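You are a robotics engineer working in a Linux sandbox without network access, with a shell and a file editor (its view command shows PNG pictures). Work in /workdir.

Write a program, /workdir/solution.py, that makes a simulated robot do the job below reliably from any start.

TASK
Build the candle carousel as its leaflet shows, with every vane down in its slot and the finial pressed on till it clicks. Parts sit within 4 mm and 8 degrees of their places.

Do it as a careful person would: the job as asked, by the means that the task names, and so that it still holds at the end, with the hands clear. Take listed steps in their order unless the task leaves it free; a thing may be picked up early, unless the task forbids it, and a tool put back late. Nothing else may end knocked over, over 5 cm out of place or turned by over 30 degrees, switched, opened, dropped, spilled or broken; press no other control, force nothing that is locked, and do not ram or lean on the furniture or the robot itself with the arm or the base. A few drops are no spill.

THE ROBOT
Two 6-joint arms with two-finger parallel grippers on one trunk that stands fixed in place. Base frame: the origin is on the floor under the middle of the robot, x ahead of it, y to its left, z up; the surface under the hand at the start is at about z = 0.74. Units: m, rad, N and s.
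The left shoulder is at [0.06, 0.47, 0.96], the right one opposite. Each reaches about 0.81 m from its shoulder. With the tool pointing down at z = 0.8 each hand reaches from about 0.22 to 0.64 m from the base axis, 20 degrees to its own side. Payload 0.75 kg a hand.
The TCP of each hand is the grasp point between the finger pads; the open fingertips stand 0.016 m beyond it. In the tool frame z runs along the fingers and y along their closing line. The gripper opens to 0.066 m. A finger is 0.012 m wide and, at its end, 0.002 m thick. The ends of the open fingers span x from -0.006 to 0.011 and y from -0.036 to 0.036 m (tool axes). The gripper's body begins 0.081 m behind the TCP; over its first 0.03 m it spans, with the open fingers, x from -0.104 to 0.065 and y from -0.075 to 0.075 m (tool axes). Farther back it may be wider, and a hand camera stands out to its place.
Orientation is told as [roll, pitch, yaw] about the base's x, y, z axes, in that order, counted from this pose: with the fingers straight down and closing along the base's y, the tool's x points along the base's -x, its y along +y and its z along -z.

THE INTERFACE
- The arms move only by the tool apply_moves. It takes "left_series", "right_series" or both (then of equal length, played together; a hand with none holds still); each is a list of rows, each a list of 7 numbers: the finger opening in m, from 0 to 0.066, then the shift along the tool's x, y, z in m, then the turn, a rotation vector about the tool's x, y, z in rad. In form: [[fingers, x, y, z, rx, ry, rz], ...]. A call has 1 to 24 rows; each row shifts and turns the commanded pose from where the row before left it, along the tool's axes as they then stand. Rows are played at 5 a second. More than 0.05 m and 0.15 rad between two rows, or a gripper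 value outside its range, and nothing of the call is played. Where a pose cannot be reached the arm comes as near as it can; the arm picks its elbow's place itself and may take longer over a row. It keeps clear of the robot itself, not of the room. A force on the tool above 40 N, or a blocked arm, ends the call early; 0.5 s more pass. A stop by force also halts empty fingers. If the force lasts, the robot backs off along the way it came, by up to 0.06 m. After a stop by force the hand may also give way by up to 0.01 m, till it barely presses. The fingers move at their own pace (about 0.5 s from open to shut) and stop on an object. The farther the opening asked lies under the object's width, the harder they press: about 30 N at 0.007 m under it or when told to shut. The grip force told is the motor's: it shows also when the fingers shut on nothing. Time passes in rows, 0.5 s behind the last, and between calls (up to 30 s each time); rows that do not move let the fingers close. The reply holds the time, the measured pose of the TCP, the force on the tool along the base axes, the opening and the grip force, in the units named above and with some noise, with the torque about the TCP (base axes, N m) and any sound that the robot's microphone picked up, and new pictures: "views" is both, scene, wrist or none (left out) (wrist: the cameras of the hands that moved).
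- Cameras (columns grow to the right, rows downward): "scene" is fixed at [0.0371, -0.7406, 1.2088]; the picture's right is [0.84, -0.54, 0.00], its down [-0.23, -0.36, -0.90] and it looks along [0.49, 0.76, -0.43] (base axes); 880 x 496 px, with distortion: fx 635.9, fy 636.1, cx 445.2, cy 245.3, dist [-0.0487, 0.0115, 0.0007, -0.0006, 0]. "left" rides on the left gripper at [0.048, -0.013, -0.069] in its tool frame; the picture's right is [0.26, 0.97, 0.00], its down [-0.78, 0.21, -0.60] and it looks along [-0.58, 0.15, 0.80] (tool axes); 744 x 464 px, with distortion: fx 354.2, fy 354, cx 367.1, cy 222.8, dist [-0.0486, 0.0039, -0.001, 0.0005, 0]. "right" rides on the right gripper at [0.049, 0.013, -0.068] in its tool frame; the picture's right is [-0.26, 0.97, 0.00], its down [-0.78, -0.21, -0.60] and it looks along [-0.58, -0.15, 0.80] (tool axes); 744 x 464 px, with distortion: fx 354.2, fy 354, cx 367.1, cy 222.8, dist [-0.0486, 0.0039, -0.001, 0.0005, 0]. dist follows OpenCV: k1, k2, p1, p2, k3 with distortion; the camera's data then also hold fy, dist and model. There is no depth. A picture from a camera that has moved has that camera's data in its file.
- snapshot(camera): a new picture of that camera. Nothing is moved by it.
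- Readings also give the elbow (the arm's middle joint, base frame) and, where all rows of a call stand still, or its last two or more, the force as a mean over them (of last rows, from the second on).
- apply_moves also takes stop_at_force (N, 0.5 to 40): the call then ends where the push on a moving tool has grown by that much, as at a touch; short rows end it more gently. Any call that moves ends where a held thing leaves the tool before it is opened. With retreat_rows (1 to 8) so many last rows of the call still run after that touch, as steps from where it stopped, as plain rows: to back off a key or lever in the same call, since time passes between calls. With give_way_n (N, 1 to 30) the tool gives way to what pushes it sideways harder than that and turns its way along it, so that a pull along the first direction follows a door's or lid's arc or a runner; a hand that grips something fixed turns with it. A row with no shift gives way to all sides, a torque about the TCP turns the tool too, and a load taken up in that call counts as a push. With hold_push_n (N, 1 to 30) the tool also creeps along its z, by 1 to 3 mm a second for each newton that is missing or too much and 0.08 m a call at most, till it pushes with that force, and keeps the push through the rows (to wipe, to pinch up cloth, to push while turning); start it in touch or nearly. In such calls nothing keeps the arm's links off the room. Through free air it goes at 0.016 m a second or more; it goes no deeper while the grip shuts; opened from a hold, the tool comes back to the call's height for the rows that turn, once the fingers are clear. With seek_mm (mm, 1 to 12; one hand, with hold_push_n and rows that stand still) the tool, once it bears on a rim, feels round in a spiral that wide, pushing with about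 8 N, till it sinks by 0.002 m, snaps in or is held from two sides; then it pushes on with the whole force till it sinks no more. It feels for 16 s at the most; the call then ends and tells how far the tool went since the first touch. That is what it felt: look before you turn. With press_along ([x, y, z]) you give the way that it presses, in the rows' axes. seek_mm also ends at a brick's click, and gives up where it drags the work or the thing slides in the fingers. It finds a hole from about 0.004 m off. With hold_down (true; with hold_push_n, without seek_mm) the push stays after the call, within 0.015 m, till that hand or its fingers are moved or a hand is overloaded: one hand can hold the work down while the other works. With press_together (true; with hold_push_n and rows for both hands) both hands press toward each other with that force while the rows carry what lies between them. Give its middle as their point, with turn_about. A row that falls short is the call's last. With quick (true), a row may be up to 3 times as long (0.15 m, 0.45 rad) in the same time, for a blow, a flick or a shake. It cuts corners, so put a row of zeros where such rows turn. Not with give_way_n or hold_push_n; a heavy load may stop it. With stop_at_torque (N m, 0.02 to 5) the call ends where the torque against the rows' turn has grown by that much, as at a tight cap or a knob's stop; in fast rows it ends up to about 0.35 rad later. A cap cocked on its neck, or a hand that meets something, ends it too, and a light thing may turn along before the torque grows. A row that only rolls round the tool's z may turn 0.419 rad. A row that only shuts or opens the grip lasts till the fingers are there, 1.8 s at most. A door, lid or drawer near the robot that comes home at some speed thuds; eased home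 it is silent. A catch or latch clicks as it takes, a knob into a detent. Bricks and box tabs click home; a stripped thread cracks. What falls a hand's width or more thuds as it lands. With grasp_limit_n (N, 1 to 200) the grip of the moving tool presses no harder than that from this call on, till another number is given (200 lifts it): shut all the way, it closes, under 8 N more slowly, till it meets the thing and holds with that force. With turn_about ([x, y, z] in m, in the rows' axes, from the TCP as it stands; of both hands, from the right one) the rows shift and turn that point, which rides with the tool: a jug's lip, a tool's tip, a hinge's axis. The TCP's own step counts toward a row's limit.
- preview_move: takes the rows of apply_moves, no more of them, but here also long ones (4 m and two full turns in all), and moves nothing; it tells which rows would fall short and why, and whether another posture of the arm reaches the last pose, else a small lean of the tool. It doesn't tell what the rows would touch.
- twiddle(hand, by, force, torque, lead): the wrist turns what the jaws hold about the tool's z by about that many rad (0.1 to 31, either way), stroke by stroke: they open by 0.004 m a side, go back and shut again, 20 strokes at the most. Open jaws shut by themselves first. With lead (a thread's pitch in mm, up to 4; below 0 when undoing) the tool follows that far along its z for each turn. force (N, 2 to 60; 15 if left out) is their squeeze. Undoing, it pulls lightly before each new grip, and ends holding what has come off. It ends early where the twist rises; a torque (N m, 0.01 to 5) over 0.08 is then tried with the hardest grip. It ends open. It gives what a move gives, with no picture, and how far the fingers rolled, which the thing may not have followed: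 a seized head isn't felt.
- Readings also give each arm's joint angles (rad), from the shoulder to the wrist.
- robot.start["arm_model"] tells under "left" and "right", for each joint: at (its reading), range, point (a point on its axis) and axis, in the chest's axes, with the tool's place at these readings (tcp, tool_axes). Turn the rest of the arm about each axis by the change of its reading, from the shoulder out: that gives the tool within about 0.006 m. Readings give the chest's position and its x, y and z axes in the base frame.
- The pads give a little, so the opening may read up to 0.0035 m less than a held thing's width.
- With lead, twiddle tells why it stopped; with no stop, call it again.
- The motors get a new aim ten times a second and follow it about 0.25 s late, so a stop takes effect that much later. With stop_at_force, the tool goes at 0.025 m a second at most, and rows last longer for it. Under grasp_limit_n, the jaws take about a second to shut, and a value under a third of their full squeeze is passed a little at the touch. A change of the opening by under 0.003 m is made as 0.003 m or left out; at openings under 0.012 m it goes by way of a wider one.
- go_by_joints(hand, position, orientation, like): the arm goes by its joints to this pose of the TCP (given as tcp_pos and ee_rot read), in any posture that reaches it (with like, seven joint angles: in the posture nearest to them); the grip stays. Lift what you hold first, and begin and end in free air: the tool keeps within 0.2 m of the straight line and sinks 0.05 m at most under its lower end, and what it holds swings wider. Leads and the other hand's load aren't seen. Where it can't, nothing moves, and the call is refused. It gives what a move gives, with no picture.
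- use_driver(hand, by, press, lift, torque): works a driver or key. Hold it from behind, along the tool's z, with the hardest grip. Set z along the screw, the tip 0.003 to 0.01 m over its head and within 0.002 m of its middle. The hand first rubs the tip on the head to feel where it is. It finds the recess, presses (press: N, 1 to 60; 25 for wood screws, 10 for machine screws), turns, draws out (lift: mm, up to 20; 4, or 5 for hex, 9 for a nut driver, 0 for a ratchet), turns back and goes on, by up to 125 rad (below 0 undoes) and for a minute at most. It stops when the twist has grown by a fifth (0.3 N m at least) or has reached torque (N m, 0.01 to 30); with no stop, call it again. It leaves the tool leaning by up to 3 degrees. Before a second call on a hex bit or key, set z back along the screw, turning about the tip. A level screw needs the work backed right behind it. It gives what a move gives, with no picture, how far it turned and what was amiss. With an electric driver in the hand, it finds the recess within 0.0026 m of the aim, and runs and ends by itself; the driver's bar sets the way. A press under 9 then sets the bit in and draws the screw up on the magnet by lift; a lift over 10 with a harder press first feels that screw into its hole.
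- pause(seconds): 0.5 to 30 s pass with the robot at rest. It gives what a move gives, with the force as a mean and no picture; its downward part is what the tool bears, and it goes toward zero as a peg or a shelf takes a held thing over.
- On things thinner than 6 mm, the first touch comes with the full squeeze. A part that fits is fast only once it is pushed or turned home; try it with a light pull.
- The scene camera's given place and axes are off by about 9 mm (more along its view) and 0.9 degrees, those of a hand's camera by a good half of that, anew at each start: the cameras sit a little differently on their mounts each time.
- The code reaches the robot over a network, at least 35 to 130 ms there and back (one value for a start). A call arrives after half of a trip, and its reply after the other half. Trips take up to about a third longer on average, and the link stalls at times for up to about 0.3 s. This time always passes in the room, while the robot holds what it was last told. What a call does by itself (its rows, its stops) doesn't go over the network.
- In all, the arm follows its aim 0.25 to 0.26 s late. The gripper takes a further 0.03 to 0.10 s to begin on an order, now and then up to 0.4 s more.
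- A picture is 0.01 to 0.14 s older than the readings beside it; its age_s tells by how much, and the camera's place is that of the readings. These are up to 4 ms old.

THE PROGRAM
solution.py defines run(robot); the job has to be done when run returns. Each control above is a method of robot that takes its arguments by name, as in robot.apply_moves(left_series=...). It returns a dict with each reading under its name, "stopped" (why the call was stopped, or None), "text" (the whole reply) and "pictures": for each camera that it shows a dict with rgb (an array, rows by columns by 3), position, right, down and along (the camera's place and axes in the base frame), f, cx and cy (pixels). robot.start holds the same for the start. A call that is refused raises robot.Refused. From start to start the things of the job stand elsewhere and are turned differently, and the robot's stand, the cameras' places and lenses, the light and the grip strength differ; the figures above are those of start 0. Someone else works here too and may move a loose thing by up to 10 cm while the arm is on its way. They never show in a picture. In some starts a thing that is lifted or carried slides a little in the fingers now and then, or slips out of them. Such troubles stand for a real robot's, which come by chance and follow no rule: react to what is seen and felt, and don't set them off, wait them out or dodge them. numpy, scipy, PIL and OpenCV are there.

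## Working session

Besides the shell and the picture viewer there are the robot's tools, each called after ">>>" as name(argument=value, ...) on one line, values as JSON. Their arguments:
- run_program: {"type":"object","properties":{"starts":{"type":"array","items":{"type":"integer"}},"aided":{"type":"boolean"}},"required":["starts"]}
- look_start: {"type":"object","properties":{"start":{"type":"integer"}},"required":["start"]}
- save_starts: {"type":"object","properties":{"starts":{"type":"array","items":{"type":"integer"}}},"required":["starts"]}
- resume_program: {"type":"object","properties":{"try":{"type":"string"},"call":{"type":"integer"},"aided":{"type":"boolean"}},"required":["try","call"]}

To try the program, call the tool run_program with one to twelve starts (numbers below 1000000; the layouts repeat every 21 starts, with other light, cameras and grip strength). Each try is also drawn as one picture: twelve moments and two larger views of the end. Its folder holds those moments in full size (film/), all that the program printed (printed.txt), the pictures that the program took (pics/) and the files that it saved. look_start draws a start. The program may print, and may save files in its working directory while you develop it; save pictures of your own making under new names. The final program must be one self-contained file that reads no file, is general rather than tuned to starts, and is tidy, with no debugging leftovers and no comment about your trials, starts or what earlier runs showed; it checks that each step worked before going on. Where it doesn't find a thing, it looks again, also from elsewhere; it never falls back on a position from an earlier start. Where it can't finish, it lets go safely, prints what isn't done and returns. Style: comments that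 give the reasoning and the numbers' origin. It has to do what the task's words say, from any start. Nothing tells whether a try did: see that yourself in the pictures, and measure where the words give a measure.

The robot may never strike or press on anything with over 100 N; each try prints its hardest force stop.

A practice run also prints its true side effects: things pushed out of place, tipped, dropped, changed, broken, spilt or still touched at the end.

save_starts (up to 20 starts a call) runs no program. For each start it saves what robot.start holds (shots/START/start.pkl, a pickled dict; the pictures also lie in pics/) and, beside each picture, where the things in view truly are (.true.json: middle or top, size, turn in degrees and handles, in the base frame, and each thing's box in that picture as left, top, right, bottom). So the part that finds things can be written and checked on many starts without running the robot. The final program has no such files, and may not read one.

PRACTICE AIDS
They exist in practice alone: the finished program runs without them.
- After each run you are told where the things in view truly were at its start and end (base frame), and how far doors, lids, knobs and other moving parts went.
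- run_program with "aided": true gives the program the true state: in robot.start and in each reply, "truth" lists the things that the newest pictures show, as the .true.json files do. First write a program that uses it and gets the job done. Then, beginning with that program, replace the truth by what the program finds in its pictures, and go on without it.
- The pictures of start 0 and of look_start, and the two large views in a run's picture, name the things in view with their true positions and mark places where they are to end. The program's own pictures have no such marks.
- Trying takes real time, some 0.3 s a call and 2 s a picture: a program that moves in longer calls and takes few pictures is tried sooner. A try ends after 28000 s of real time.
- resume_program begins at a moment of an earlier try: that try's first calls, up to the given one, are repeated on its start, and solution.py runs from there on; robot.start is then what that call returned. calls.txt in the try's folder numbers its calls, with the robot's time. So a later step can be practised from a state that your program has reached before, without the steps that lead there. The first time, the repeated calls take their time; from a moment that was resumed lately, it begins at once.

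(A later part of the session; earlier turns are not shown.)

```bash
cd /workdir && wc -l src/*.py && ls dev runs
```

```text
   188 src/10_geom.py
    45 src/15_colour.py
   190 src/20_calib.py
   195 src/30_shape.py
    73 src/35_parts.py
   165 src/50_fit.py
   195 src/55_find.py
    18 src/56_kinds.py
    70 src/57_around.py
   203 src/60_rig.py
   139 src/70_room.py
    97 src/75_grips.py
   154 src/80_plan.py
   143 src/85_watch.py
   217 src/90_job.py
  2092 total
dev:
__pycache__
ba.py
calall.py
colours.py
crops.py
devrig.py
drv.py
findall.py
fitkin.py
fuse.py
harness.py
kin.py
listfound.py
mv.py
old.py
scene.py
servolog.py
sheet.py
showfound.py
showlog.py
showm.py
sol.py
survey.py
t1.py
t2.py
tools.py
truthfit.py
why.py

runs:
003_start0
004_start0
004_start1
004_start2
004_start3
005_start2
006_start2
006_start7
006_start9
007_start10
007_start2
008_start0
008_start1
008_start10
008_start11
008_start2
008_start3
008_start4
008_start5
008_start6
008_start7
008_start8
008_start9
009_start1
009_start11
010_start0
010_start1
011_start2
011_start6
012_start2
```

```bash
cd /workdir && cat src/10_geom.py src/60_rig.py
```

```text
"""Builds the candle carousel in the order of its leaflet."""
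import itertools
from functools import cached_property

import cv2
import numpy as np
from scipy import ndimage
from scipy.sparse import csgraph
from scipy.spatial import ConvexHull, cKDTree
from scipy.spatial.transform import Rotation

cv2.setNumThreads(1)
MM = 1e-3
DEG = np.pi / 180
EX, EY, EZ = np.eye(3)


# ---------------------------------------------------------------------------------------------
# Poses (4 x 4 matrices; most helpers also take stacks of them)
# ---------------------------------------------------------------------------------------------

def norm(v):
    return np.sqrt((np.asarray(v) ** 2).sum(-1))


def unit(v):
    return np.asarray(v) / np.maximum(norm(v), 1e-12)[..., None]


def cross(a, b):
    a, b = np.asarray(a), np.asarray(b)
    return np.stack([a[..., 1] * b[..., 2] - a[..., 2] * b[..., 1],
                     a[..., 2] * b[..., 0] - a[..., 0] * b[..., 2],
                     a[..., 0] * b[..., 1] - a[..., 1] * b[..., 0]], -1)


def wrap(angle, period=2 * np.pi):
    return (angle + period / 2) % period - period / 2


def turn(axis, angle):
    """Pose that turns about the x (0), y (1) or z (2) axis."""
    c, s = np.cos(angle), np.sin(angle)
    T = np.zeros(np.shape(angle) + (4, 4))
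    i, j = (axis + 1) % 3, (axis + 2) % 3
    T[..., axis, axis] = T[..., 3, 3] = 1
    T[..., i, i] = T[..., j, j] = c
    T[..., i, j], T[..., j, i] = -s, s
    return T


def shift(v):
    v = np.asarray(v, float)
    T = np.zeros(v.shape[:-1] + (4, 4)) + np.eye(4)
    T[..., :3, 3] = v
    return T


def pose(R, p):
    T = shift(np.broadcast_to(p, np.broadcast_shapes(R.shape[:-2] + (3,), np.shape(p))))
    T[..., :3, :3] = R[..., :3, :3]
    return T


def inv(T):
    R = np.swapaxes(T[..., :3, :3], -1, -2)
    return pose(R, -(R @ T[..., :3, 3:])[..., 0])


def apply(T, P):
    """Points P in the frame(s) T."""
    return P @ np.swapaxes(T[..., :3, :3], -1, -2) + (T[:3, 3] if T.ndim == 2 else T[..., None, :3, 3])


def rotation(v):
    return Rotation.from_rotvec(v).as_matrix()


def rotvec(R):
    return Rotation.from_matrix(R[..., :3, :3]).as_rotvec()


def twist(x):
    """Pose from a shift x[:3] and a rotation vector x[3:]."""
    x = np.asarray(x, float)
    return pose(rotation(x[..., 3:]), x[..., :3])


def between(A, B):
    """The twist, in A's axes, that leads from A to B."""
    D = inv(A) @ B
    return np.concatenate([D[..., :3, 3], rotvec(D)], -1)


def blend(A, B, fractions):
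    return A @ twist(np.multiply.outer(fractions, between(A, B)))


def carried_over(spread, T):
    """The covariance of small twists in a frame, from their spread in a frame T within it."""
    R = T[:3, :3]
    A = np.block([[R, cross(T[:3, 3], R.T).T], [0 * R, R]]) * spread
    return A @ A.T


def swing(a, b):
    """The smallest rotation that takes direction a to direction b."""
    axis = cross(a, b)
    if norm(axis) < 1e-9:
        axis = 1e-9 * cross(a, EX if abs(a[0]) < .9 else EY)
    return rotation(unit(axis) * np.arctan2(norm(axis), np.dot(a, b)))


def angle_between(a, b):
    return np.arctan2(norm(cross(a, b)), (np.asarray(a) * b).sum(-1))


def heading(v):
    return np.arctan2(v[..., 1], v[..., 0])


def grid(*axes):
    """All combinations of the given values, as one flat array for each."""
    return [a.ravel() for a in np.meshgrid(*axes, indexing='ij')]


# ---------------------------------------------------------------------------------------------
# Arm kinematics (link lengths and ranges are those of robot.start["arm_model"])
# ---------------------------------------------------------------------------------------------

HANDS = ('left', 'right')
OTHER = {'left': 'right', 'right': 'left'}
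SHOULDER = {'left': np.array([.06, .47, .96]), 'right': np.array([.06, -.47, .96])}
UPPER_ARM, FOREARM, WRIST_TO_TCP = np.array([.05955, 0, .3]), .3, .1997
JOINT_AXES = (2, 1, 1, 2, 1, 2)
JOINT_LOW = np.array([-3.054, -1.815, .035, -3.054, -1.833, -3.054])
JOINT_HIGH = np.array([3.054, 1.222, 3.107, 3.054, 2.199, 3.054])
POINTING_DOWN = np.diag([-1., 1, -1, 1])


def link_frames(hand, q):
    """The frame after each of the six joints, and last that of the tool."""
    q = np.asarray(q)
    T, frames = shift(SHOULDER[hand]), []
    links = (None, UPPER_ARM, FOREARM * EZ, None, None, WRIST_TO_TCP * EZ)
    for j, link in enumerate(links):
        T = T @ turn(JOINT_AXES[j], q[..., j])
        frames.append(T)
        if link is not None:
            T = T @ shift(link)
    return frames + [T]


def forward(hand, q):
    return link_frames(hand, q)[-1]


def inverse(hand, T):
    """Joint angles (elbow up, wrist not flipped) for tool poses; stretched where out of reach."""
    w = T[..., :3, 3] - WRIST_TO_TCP * T[..., :3, 2] - SHOULDER[hand]
    upper, kink = norm(UPPER_ARM), np.arctan2(UPPER_ARM[0], UPPER_ARM[2])
    bend = np.arccos(np.clip(((w ** 2).sum(-1) - upper ** 2 - FOREARM ** 2) / (2 * upper * FOREARM), -1, 1))
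    waist, elbow = heading(w), bend + kink
    shoulder = (np.arctan2(norm(w[..., :2]), w[..., 2]) - kink
                - np.arctan2(FOREARM * np.sin(bend), upper + FOREARM * np.cos(bend)))
    M = np.swapaxes(turn(2, waist) @ turn(1, shoulder + elbow), -1, -2) @ T
    return np.stack([waist, shoulder, elbow, np.arctan2(M[..., 1, 2], M[..., 0, 2]),
                     np.arccos(np.clip(M[..., 2, 2], -1, 1)),
                     np.arctan2(M[..., 2, 1], -M[..., 2, 0])], -1)


def jacobian(hand, q, point=None):
    """Shift of a point on the tool (default: the TCP) and turn, in base axes, for each joint."""
    frames = link_frames(hand, q)
    point = frames[-1][:3, 3] if point is None else point
    axes = np.array([F[:3, a] for F, a in zip(frames, JOINT_AXES)])
    origins = np.array([F[:3, 3] for F in frames[:6]])
    return np.vstack([cross(axes, point - origins).T, axes.T])


def read_pose(reply, hand):
    R = Rotation.from_euler('xyz', reply[hand + '_ee_rot']).as_matrix()
    return pose(R @ POINTING_DOWN[:3, :3], reply[hand + '_tcp_pos'])


def tool_turn(azimuth, tilt, roll=0.):
    """Tool orientation: pointing down, then tilted up towards the azimuth and rolled."""
    return turn(2, azimuth) @ turn(1, -np.asarray(tilt)) @ POINTING_DOWN @ turn(2, roll)
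# ---------------------------------------------------------------------------------------------
# Driving the soft arms
# ---------------------------------------------------------------------------------------------

OPEN = .066
JOINT_SIGNS = {'left': np.array([-1, 1, 1, -1, 1, -1]), 'right': np.ones(6)}


def read_joints(reply, hand):
    """The joint angles; the TCP's place, which is read more finely, sharpens them."""
    q = np.delete(reply[hand + '_joint angles'], 2) * JOINT_SIGNS[hand]
    T, told, J = forward(hand, q), read_pose(reply, hand), jacobian(hand, q)
    weighted = J.T / np.array([.1 * MM] * 3 + [.0012] * 3) ** 2
    return q + np.linalg.solve(weighted @ J + np.eye(6) / .0005 ** 2,
                               weighted @ np.r_[told[:3, 3] - T[:3, 3], rotvec(told @ inv(T))])


def gravity_levers(hand, q):
    """Roughly the torque (kg m) with which the arm's own weight turns each joint."""
    frames = link_frames(hand, q)
    levers = np.zeros(6)
    for last, mass, place in ((1, .8, (.02, 0, .2)), (2, .8, (0, 0, .15)), (5, 1., (-.02, 0, .09))):
        centre = apply(frames[last], np.array(place))
        for j in range(last + 1):
            levers[j] -= mass * cross(frames[j][:3, JOINT_AXES[j]], centre - frames[j][:3, 3])[2]
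    return levers


class Arm:
    """Book-keeping for one arm. Joint angles are as read; `aim` is what the motors were told.

    Friction holds each joint until its aim is some way ahead of it. That lead is the sag under
    the arm's weight plus or minus the play, and a joint lands off it by the scatter. The
    figures come from step responses; what they miss is learnt as the arm moves."""

    SAG = np.array([0, -.030, -.009, -.03, -.05, 0])
    PLAY = np.array([.003, .0106, .0055, .002, .0035, .004])
    PLAY_BY_LOAD = np.array([0, .0105, 0, 0, 0, 0])
    SCATTER = np.array([.0009, .0025, .0033, .004, .0035, .0045])

    def __init__(self, hand, calibration):
        self.hand, self.calibration = hand, calibration
        self.grip, self.stance, self.gain = OPEN, None, np.ones(3)
        self.aim, self.aim_known = None, False
        self.learnt = {1: np.zeros(6), -1: np.zeros(6)}

    @property
    def offsets(self):
        return self.calibration.offsets[self.hand]

    def lead(self, q, way=0):
        """How far ahead the aim must be to move each joint up (1), down (-1) or hold it (0)."""
        load = gravity_levers(self.hand, q)
        return (self.SAG * load + way * (self.PLAY + self.PLAY_BY_LOAD * abs(load))
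                + (1 + way) / 2 * self.learnt[1] + (1 - way) / 2 * self.learnt[-1])

    def rows(self, aims):
        """The rows that lead from the present aim through the given ones."""
        rows = []
        for aim in aims:
            step = between(forward(self.hand, self.aim), forward(self.hand, aim))
            parts = int(max(norm(step[:3]) / .045, norm(step[3:]) / .135)) + 1
            poses = forward(self.hand, np.linspace(self.aim, aim, parts + 1))
            rows += [[float(self.grip)] + step.tolist() for step in between(poses[:-1], poses[1:])]
            self.aim = np.array(aim)
        return rows

    def aims(self, path):
        """Aims that make the joints run along a path, and the way that each has gone last."""
        aims, way, turned_at = [], np.zeros(6), self.stance.q
        for q, ahead in zip(path, np.vstack([path[1:], path[-1:]])):
            # A joint is driven once it has a noticeable way to go, here or in the next row.
            driven = abs(ahead - turned_at) > .0004
            way = np.where(driven, np.sign(ahead - turned_at), way)
            turned_at = np.where(driven, q, turned_at)
            aims.append(np.where(way, q + self.lead(q, way), self.aim))
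        return aims, way


class Trouble(Exception):
    """Something didn't go as planned; the step is taken up again from what is seen then."""


class Rig:
    """Both arms and their cameras, in the calibrated frame."""

    def __init__(self, robot):
        self.robot, self.calibration = robot, Calibration()
        self.arms = {hand: Arm(hand, self.calibration) for hand in HANDS}
        self.note(robot.start)
        for arm in self.arms.values():
            arm.aim = arm.stance.q + arm.lead(arm.stance.q)

    def note(self, reply):
        self.reply = reply
        for hand, arm in self.arms.items():
            q = read_joints(reply, hand)
            arm.stance = Stance(hand, q, reply[hand + '_opening'], self.calibration.tool(hand, q))

    @property
    def stances(self):
        return {hand: arm.stance for hand, arm in self.arms.items()}

    def tool(self, hand):
        return self.arms[hand].stance.T

    def joints(self, hand):
        return self.arms[hand].stance.q + self.calibration.offsets[hand]

    def fix_aim(self, hand):
        """Rows only change the aim; where it isn't known, this sets it to hold the arm as it is."""
        arm = self.arms[hand]
        if not arm.aim_known:
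            aim = arm.stance.q + arm.lead(arm.stance.q)
            T = forward(hand, aim)
            angles = Rotation.from_matrix((T @ POINTING_DOWN)[:3, :3]).as_euler('xyz')
            try:
                self.note(self.robot.go_by_joints(hand=hand, position=T[:3, 3].tolist(), orientation=angles.tolist(),
                                                  like=list(self.reply[hand + '_joint angles'])))
                arm.aim, arm.aim_known = aim, not self.reply['stopped']
            except self.robot.Refused:
                pass

    def play(self, aims, **options):
        """Send aims to one hand or both; it is a trouble if they don't run to their end."""
        rows = {hand: self.arms[hand].rows(aims[hand]) for hand in aims}
        count = max(map(len, rows.values()))
        rows = {h: r + [[float(self.arms[h].grip)] + [0.] * 6] * (count - len(r)) for h, r in rows.items()}
        for k in range(0, count, 24):
            self.note(self.robot.apply_moves(**{h + '_series': r[k:k + 24] for h, r in rows.items()}, **options))
            short = [line for line in self.reply['text'].splitlines() if 'short' in line or 'reach' in line]
            if self.reply['stopped'] or short:
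                # The robot then goes on from where it has got to.
                for hand in rows:
                    self.arms[hand].aim, self.arms[hand].aim_known = self.arms[hand].stance.q, False
                raise Trouble(self.reply['stopped'] or short[0])

    def follow(self, paths, learn=True, rest=True):
        """Run along paths of true joint angles; then take the lead off, or the joints creep on."""
        aims, ways, ends = {}, {}, {}
        for hand, path in paths.items():
            arm, path = self.arms[hand], path - self.calibration.offsets[hand]
            (aims[hand], ways[hand]), ends[hand] = arm.aims(path), path[-1]
            aims[hand] += [aims[hand][-1]] + [np.where(ways[hand], path[-1] + arm.lead(path[-1]), arm.aim)] * rest
        self.play(aims)
        for hand in paths if learn else ():
            arm = self.arms[hand]
            for way, learnt in arm.learnt.items():
                learnt += (ways[hand] == way) * .2 * np.clip(ends[hand] - arm.stance.q, -.005, .005)

    def straight(self, hand, goal, step, **options):
        """Move the tool along a straight line, in steps that shorten towards its end."""
        start = self.tool(hand)
        way = between(start, goal)
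        count = max(norm(way[:3]), .15 * norm(way[3:])) / step
        path = inverse(hand, blend(start, goal, np.sin(np.linspace(0, np.pi / 2, int(1.5 * count) + 3)[1:])))
        if abs(np.diff(np.vstack([self.joints(hand), path]), axis=0)).max() > .7:
            raise Trouble('the arm cannot follow a straight line here')
        self.follow({hand: path}, **options)

    def arc(self, hand, point):
        """How a point on the tool moves for each radian of the shoulder."""
        return jacobian(hand, self.joints(hand), apply(self.tool(hand), point))[:3, 1]

    def settle(self, hand, goal, point, within, tries, height=1., lever=.03):
        """Correct the last millimetres till a point on the tool is at its place; gives what is left.

        Each correction drives only those joints that gain more than their own scatter costs.
        Errors along the shoulder's arc count by the factor `height`, turns by `lever`."""
        arm = self.arms[hand]
        for attempt in range(tries + 1):
            T, arc = self.tool(hand), unit(self.arc(hand, point))
            scale = np.diag([1, 1, 1, lever, lever, lever])
            scale[:3, :3] -= (1 - height) * np.outer(arc, arc)
            error = scale @ np.r_[apply(goal, point) - apply(T, point), rotvec(goal @ inv(T))]
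            if norm(error) < within or attempt == tries:
                return norm(error)
            J = scale @ jacobian(hand, self.joints(hand), apply(T, point))
            chosen = np.array(list(itertools.product((0, 1), repeat=6)))[1:]
            Jc = J * chosen[:, None]
            steps = np.linalg.solve(Jc.transpose(0, 2, 1) @ Jc + 1e-4 * np.eye(6), (error @ Jc)[..., None])[..., 0]
            costs = norm(error - steps @ J.T) ** 2 + .7 * (norm(Jc * arm.SCATTER) ** 2).sum(1)
            self.follow({hand: self.joints(hand) + np.outer((.5, 1), steps[costs.argmin()])})

    def sink(self, hand, point, depth, **options):
        """Lower a point on the tool by the shoulder alone, so that no other joint's scatter comes in."""
        fractions = np.linspace(0, 1, int(abs(depth) / (1.5 * MM)) + 3)[1:]
        turns = np.outer(fractions, np.eye(6)[1] * -depth / self.arc(hand, point)[2])
        self.follow({hand: self.joints(hand) + turns}, **options)

    def fingers(self, hand, opening, **options):
        arm = self.arms[hand]
        arm.grip = float(np.clip(opening, 0, OPEN))
        self.play({hand: [arm.aim] * 2}, **options)
        return arm.stance.opening

    def look(self, *hands):
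        return [self.view(hand, self.robot.snapshot(camera=hand)['pictures'][hand]) for hand in hands]

    def view(self, hand, picture):
        view = View(picture, hand, self.stances, self.calibration.eyes, self.arms[hand].gain)
        self.arms[hand].gain = view.gain
        return view
```

```bash
cd /workdir && cat src/90_job.py
```

```text
# ---------------------------------------------------------------------------------------------
# The job
# ---------------------------------------------------------------------------------------------

class Step:
    """A step of the leaflet: parts of one kind go onto seats (poses in their support's frame).
    On their way down they meet the support at the heights `entries` above the seat."""

    def __init__(self, name, support, seats, entries, lever=.02):
        self.kind, self.support, self.lever = KINDS[name], support, lever
        self.seats, self.entries = np.array(seats, float).reshape(-1, 4, 4), np.array(entries) * MM
        self.seats[:, :3, 3] *= MM


STEPS = [Step('platter', 'base', shift([0, 0, 19]), [23]),
         Step('tree', 'platter', shift(TREE_PLACES), [10.2]),
         Step('post', 'base', shift(POST_PLACES), [16]),
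         Step('beam', 'base', shift([0, 0, 141]), [43, 15], .08),
         Step('taper', 'base', shift(CUP_PLACES), [12]),
         Step('hub', 'platter', shift([0, 0, 157]) @ turn(2, 30 * DEG), [8]),
         Step('vane', 'hub', SLOT_PLACES[0::2], [13.1]),
         Step('vane', 'hub', SLOT_PLACES[1::2], [13.1]),
         Step('finial', 'hub', shift([0, 0, 22]), [8])]


def in_hand(body, slide, swivel):
    """How far a held part may be off: the pads centre and align it, but it may slide and swivel."""
    return carried_over(np.array([slide, .6 * MM, slide, .04, swivel, .04]), inv(body.T) @ shift(PADS))


class Job(Watch):

    def route(self, step, seats, part, wary=True):
        support = self.all_of(step.support)[0]
        return Route(self.arms, step.kind, self.solids(part, wary=wary), support.T @ seats, step.entries[0])

    def choose(self, step, seats):
        """The loose part that is easiest to take to one of the seats, with its hand and grip."""
        plans = []
        for skewed, wary in ((False, True), (True, True), (True, False)):
            for part in self.loose(step.kind.name):
                route = self.route(step, seats, part, wary)
                cost, hand, chain, _ = route.plan({hand: route.picks(hand, part, skewed) for hand in HANDS})
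                plans.append((cost + 2 * (not wary), part, hand, chain, route))
                if cost < 1.5:
                    break
            if plans and min(plan[0] for plan in plans) < 7:
                break
        cost, part, hand, chain, route = min(plans, key=lambda plan: plan[0], default=(NEVER,) * 5)
        if cost >= NEVER:
            raise Trouble('no way to bring a %s to its place' % step.kind.name)
        T = holding(route.solids, self.arms[hand], step.kind, chain[0], part.T, LIFT)[1][0]
        return part, hand, chain[0], T

    def shut_on(self, hand, width):
        """Shut the fingers; tells whether they stop at about that width."""
        self.rig.fingers(hand, 0)
        return self.holds(hand, width)

    def holds(self, hand, width):
        return max(width - 5 * MM, .5 * MM) < self.arms[hand].stance.opening < width + 4 * MM

    def check_load(self, views, part, slide=2 * MM, swivel=.12):
        """Measure how a part lies in the hand."""
        self.measure(views, {part: in_hand(part, slide, swivel)}, part.hand, reach=12)
        if part.match < .5:
            raise Trouble('the %s is not in the hand as it should be' % part.kind.name)

    def pick(self, part, hand, grip, T):
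        rig, arm, relative = self.rig, self.arms[hand], inv(part.T) @ T
        self.go_home(OTHER[hand])
        rig.fingers(hand, grip.opening[0])
        # It looks from some way off first, in case the part has been moved, and again from near.
        stops = inverse(hand, shift(np.outer((.05, .025, 0), EZ)) @ T @ shift(-np.outer((2, 1.6, 1), BACK_OFF * EZ)))
        fit_for_use = ((awkwardness(arm, stops) < NEVER) & (abs(stops - stops[2]).max(1) < 1)
                       & (self.solids().least_gap(arm_parts(hand, stops, grip.opening[0])) > 12 * MM))
        views = []
        for q in [*stops[:2][fit_for_use[:2]][:1], stops[2]]:
            self.go(hand, q)
            views += rig.look(hand)
            spread = part.kind.spread(2.5 * MM)
            spread[3:5] = np.minimum(spread[3:5], .02 if part.T[2, 2] > .999 else 1)
            self.measure(views, {part: spread}, hand, reach=12)
            if part.match < .55:
                raise Trouble('the %s is not where it was' % part.kind.name)
        goal = part.T @ relative
        rig.straight(hand, goal, 5 * MM)
        rig.settle(hand, goal, PADS, 1 * MM, 3, lever=.02)
        if not self.shut_on(hand, grip.width[0]):
            raise Trouble('the fingers did not get the %s' % part.kind.name)
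        part.T, part.hand = inv(grip.G[0]) @ grip.open_at[0] @ inv(rig.tool(hand)) @ part.T, hand
        self.width = grip.width[0]
        rig.straight(hand, shift(LIFT * EZ) @ rig.tool(hand), 5 * MM, learn=False)
        self.check_load(rig.look(hand), part)

    def hand_over(self, part, T, held, taken):
        rig, giver, taker = self.rig, part.hand, OTHER[part.hand]
        relative = part.T @ held.G[0]
        relative = inv(part.T) @ relative @ inv(held.G[0]) @ taken.G[0]
        self.go_home(taker)
        self.go(giver, inverse(giver, T))
        rig.fingers(taker, taken.opening[0])
        self.go(taker, inverse(taker, rig.tool(giver) @ part.T @ relative @ shift(-BACK_OFF * EZ)))
        poses = self.measure(rig.look(*HANDS), {part: in_hand(part, 1.5 * MM, .06)}, taker, reach=12)
        if part.match < .5:
            raise Trouble('the %s is not in the hand as it should be' % part.kind.name)
        there = poses[self.arms[giver].stance] @ part.T
        rig.straight(taker, there @ relative, 5 * MM)
        rig.settle(taker, there @ relative, PADS, .7 * MM, 4, lever=.02)
        there = inv(rig.tool(taker)) @ there
        if not self.shut_on(taker, taken.width[0]):
            raise Trouble('the fingers did not get the %s' % part.kind.name)
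        rig.fingers(giver, held.opening[0])
        part.T, part.hand, self.width = there, taker, taken.width[0]
        rig.straight(giver, rig.tool(giver) @ shift(-BACK_OFF * EZ), 5 * MM, learn=False)
        self.check_load(rig.look(*HANDS), part)

    def support_spread(self, support):
        spin = .01 if support is self.base else .06
        return np.array([1.5 * MM, 1.5 * MM, 1.5 * MM, .008, .008, spin])

    def mount(self, step, seats, part, T):
        rig, hand, support = self.rig, part.hand, self.all_of(step.support)[0]
        # The seat, with the turn of the part in it that the plan has chosen.
        options = (seats[:, None] @ step.kind.turns).reshape(-1, 4, 4)
        seat = options[norm(between(support.T @ options, T @ part.T) * (30, 30, 30, 1, 1, 1)).argmin()]
        self.go_home(OTHER[hand])
        self.go(hand, inverse(hand, shift((step.entries[0] + HOVER) * EZ) @ T))
        opening = Grips.of(T, self.width).opening[0]
        coming = [part[:2] for back in (0, 1) for part in arm_parts(hand, inverse(hand, T @ shift(-back * BACK_OFF * EZ)), opening)]
        mouth = apply(support.T @ seat, np.vstack([circle(12, step.entries[0] / MM + h, n=8) for h in (0, 10)]) * MM)
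        post = self.vantage(OTHER[hand], mouth, .15, [apply(rig.tool(hand), rig.calibration.eyes[hand][:3, 3])], coming)
        if post is not None:
            self.go(OTHER[hand], post)
        cameras = [hand] + [OTHER[hand]] * (post is not None)

        def look(slide, swivel):
            self.measure(rig.look(*cameras), {part: in_hand(part, slide, swivel), support: self.support_spread(support)}, hand)
            if part.match < .5:
                raise Trouble('the %s is not in the hand as it should be' % part.kind.name)
            return off()

        def tool_at(height):
            return shift(height * EZ) @ support.T @ seat @ inv(part.T)

        def off():
            return between(support.T @ seat, rig.tool(hand) @ part.T)

        look(2 * MM, .1)
        for entry in step.entries:
            for attempt in range(6):
                for _ in range(3):
                    # The last millimetres go along the shoulder's arc, so it starts from above on that arc.
                    point = part.T[:3, 3]
                    arc = rig.arc(hand, point)
                    goal = shift(3.5 * MM * arc / arc[2]) @ tool_at(entry - .5 * MM)
                    if norm(between(rig.tool(hand), goal)[:3]) > 7 * MM:
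                        rig.straight(hand, goal, 4 * MM)
                    rig.settle(hand, goal, point, .45 * MM, 6, .25, step.lever)
                    before = off()
                    if norm((look(.7 * MM, .02) - before)[:2]) < .4 * MM:
                        break
                rig.sink(hand, point, off()[2] - entry + 6 * MM, learn=False)
                if look(1.5 * MM, .05)[2] < entry - 2.5 * MM:
                    break
                rig.sink(hand, point, -3 * MM, learn=False)
            else:
                raise Trouble('the %s does not go on' % part.kind.name)
        rig.straight(hand, tool_at(-1 * MM), 2.5 * MM, learn=False)
        for extra in (2, 5, 9):
            if off()[2] > .6 * MM:
                rig.sink(hand, point, off()[2] + extra * MM, learn=False)
        if look(1.5 * MM, .05)[2] > 3 * MM:
            raise Trouble('the %s does not go down' % part.kind.name)
        rig.fingers(hand, opening)
        part.T, part.hand = support.T @ seat, None
        self.mounted[part] = support
        rig.straight(hand, rig.tool(hand) @ shift(-BACK_OFF * EZ), 5 * MM, learn=False)
        self.measure(rig.look(*cameras), {part: part.kind.spread(2 * MM), support: self.support_spread(support)}, hand)
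        return between(support.T @ seat, part.T)

    def bring(self, step, seats):
        """Take one part to one of the seats."""
        part, hand, grip, T = self.choose(step, seats)
        self.pick(part, hand, grip, T)
        for _ in range(4):
            route, held = self.route(step, seats, part), Grips.of(inv(part.T), self.width)
            cost, hand, chain, T = route.plan({part.hand: held})
            if cost >= NEVER:
                break
            if len(chain) == 1:
                return self.mount(step, seats, part, route.mounting(hand, held)[1][0])
            self.hand_over(part, T, *chain[:2])
        raise Trouble('no way to bring the %s to its place' % step.kind.name)

    def free_seats(self, step):
        support = self.all_of(step.support)[0]
        taken = [body.T[:3, 3] for body in self.all_of(step.kind.name) if body in self.mounted]
        return step.seats[[all(norm(T[:3, 3] - p) > 8 * MM for p in taken) for T in support.T @ step.seats]]

    def next_seat(self, step):
        """Of the free seats, the one that would lose most by waiting until the others are taken."""
        seats, support = self.free_seats(step), self.all_of(step.support)[0]
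        if len(seats) == 1:
            return seats
        now, losses = self.solids(), []
        for k, seat in enumerate(support.T @ seats):
            later = Solids(now.placed + [(step.kind.shape, T) for T in support.T @ np.delete(seats, k, 0)])
            a, b = (sum(min(holding(solids, arm, step.kind, GRIPS[step.kind.name], seat, step.entries[0] + HOVER)[0].cost.min(), 5)
                        for arm in self.arms.values()) for solids in (now, later))
            losses.append(b - a + seat[0, 3])
        return seats[[np.argmax(losses)]]

    def build(self):
        for step in STEPS:
            while len(self.free_seats(step)):
                self.bring(step, self.next_seat(step))
```

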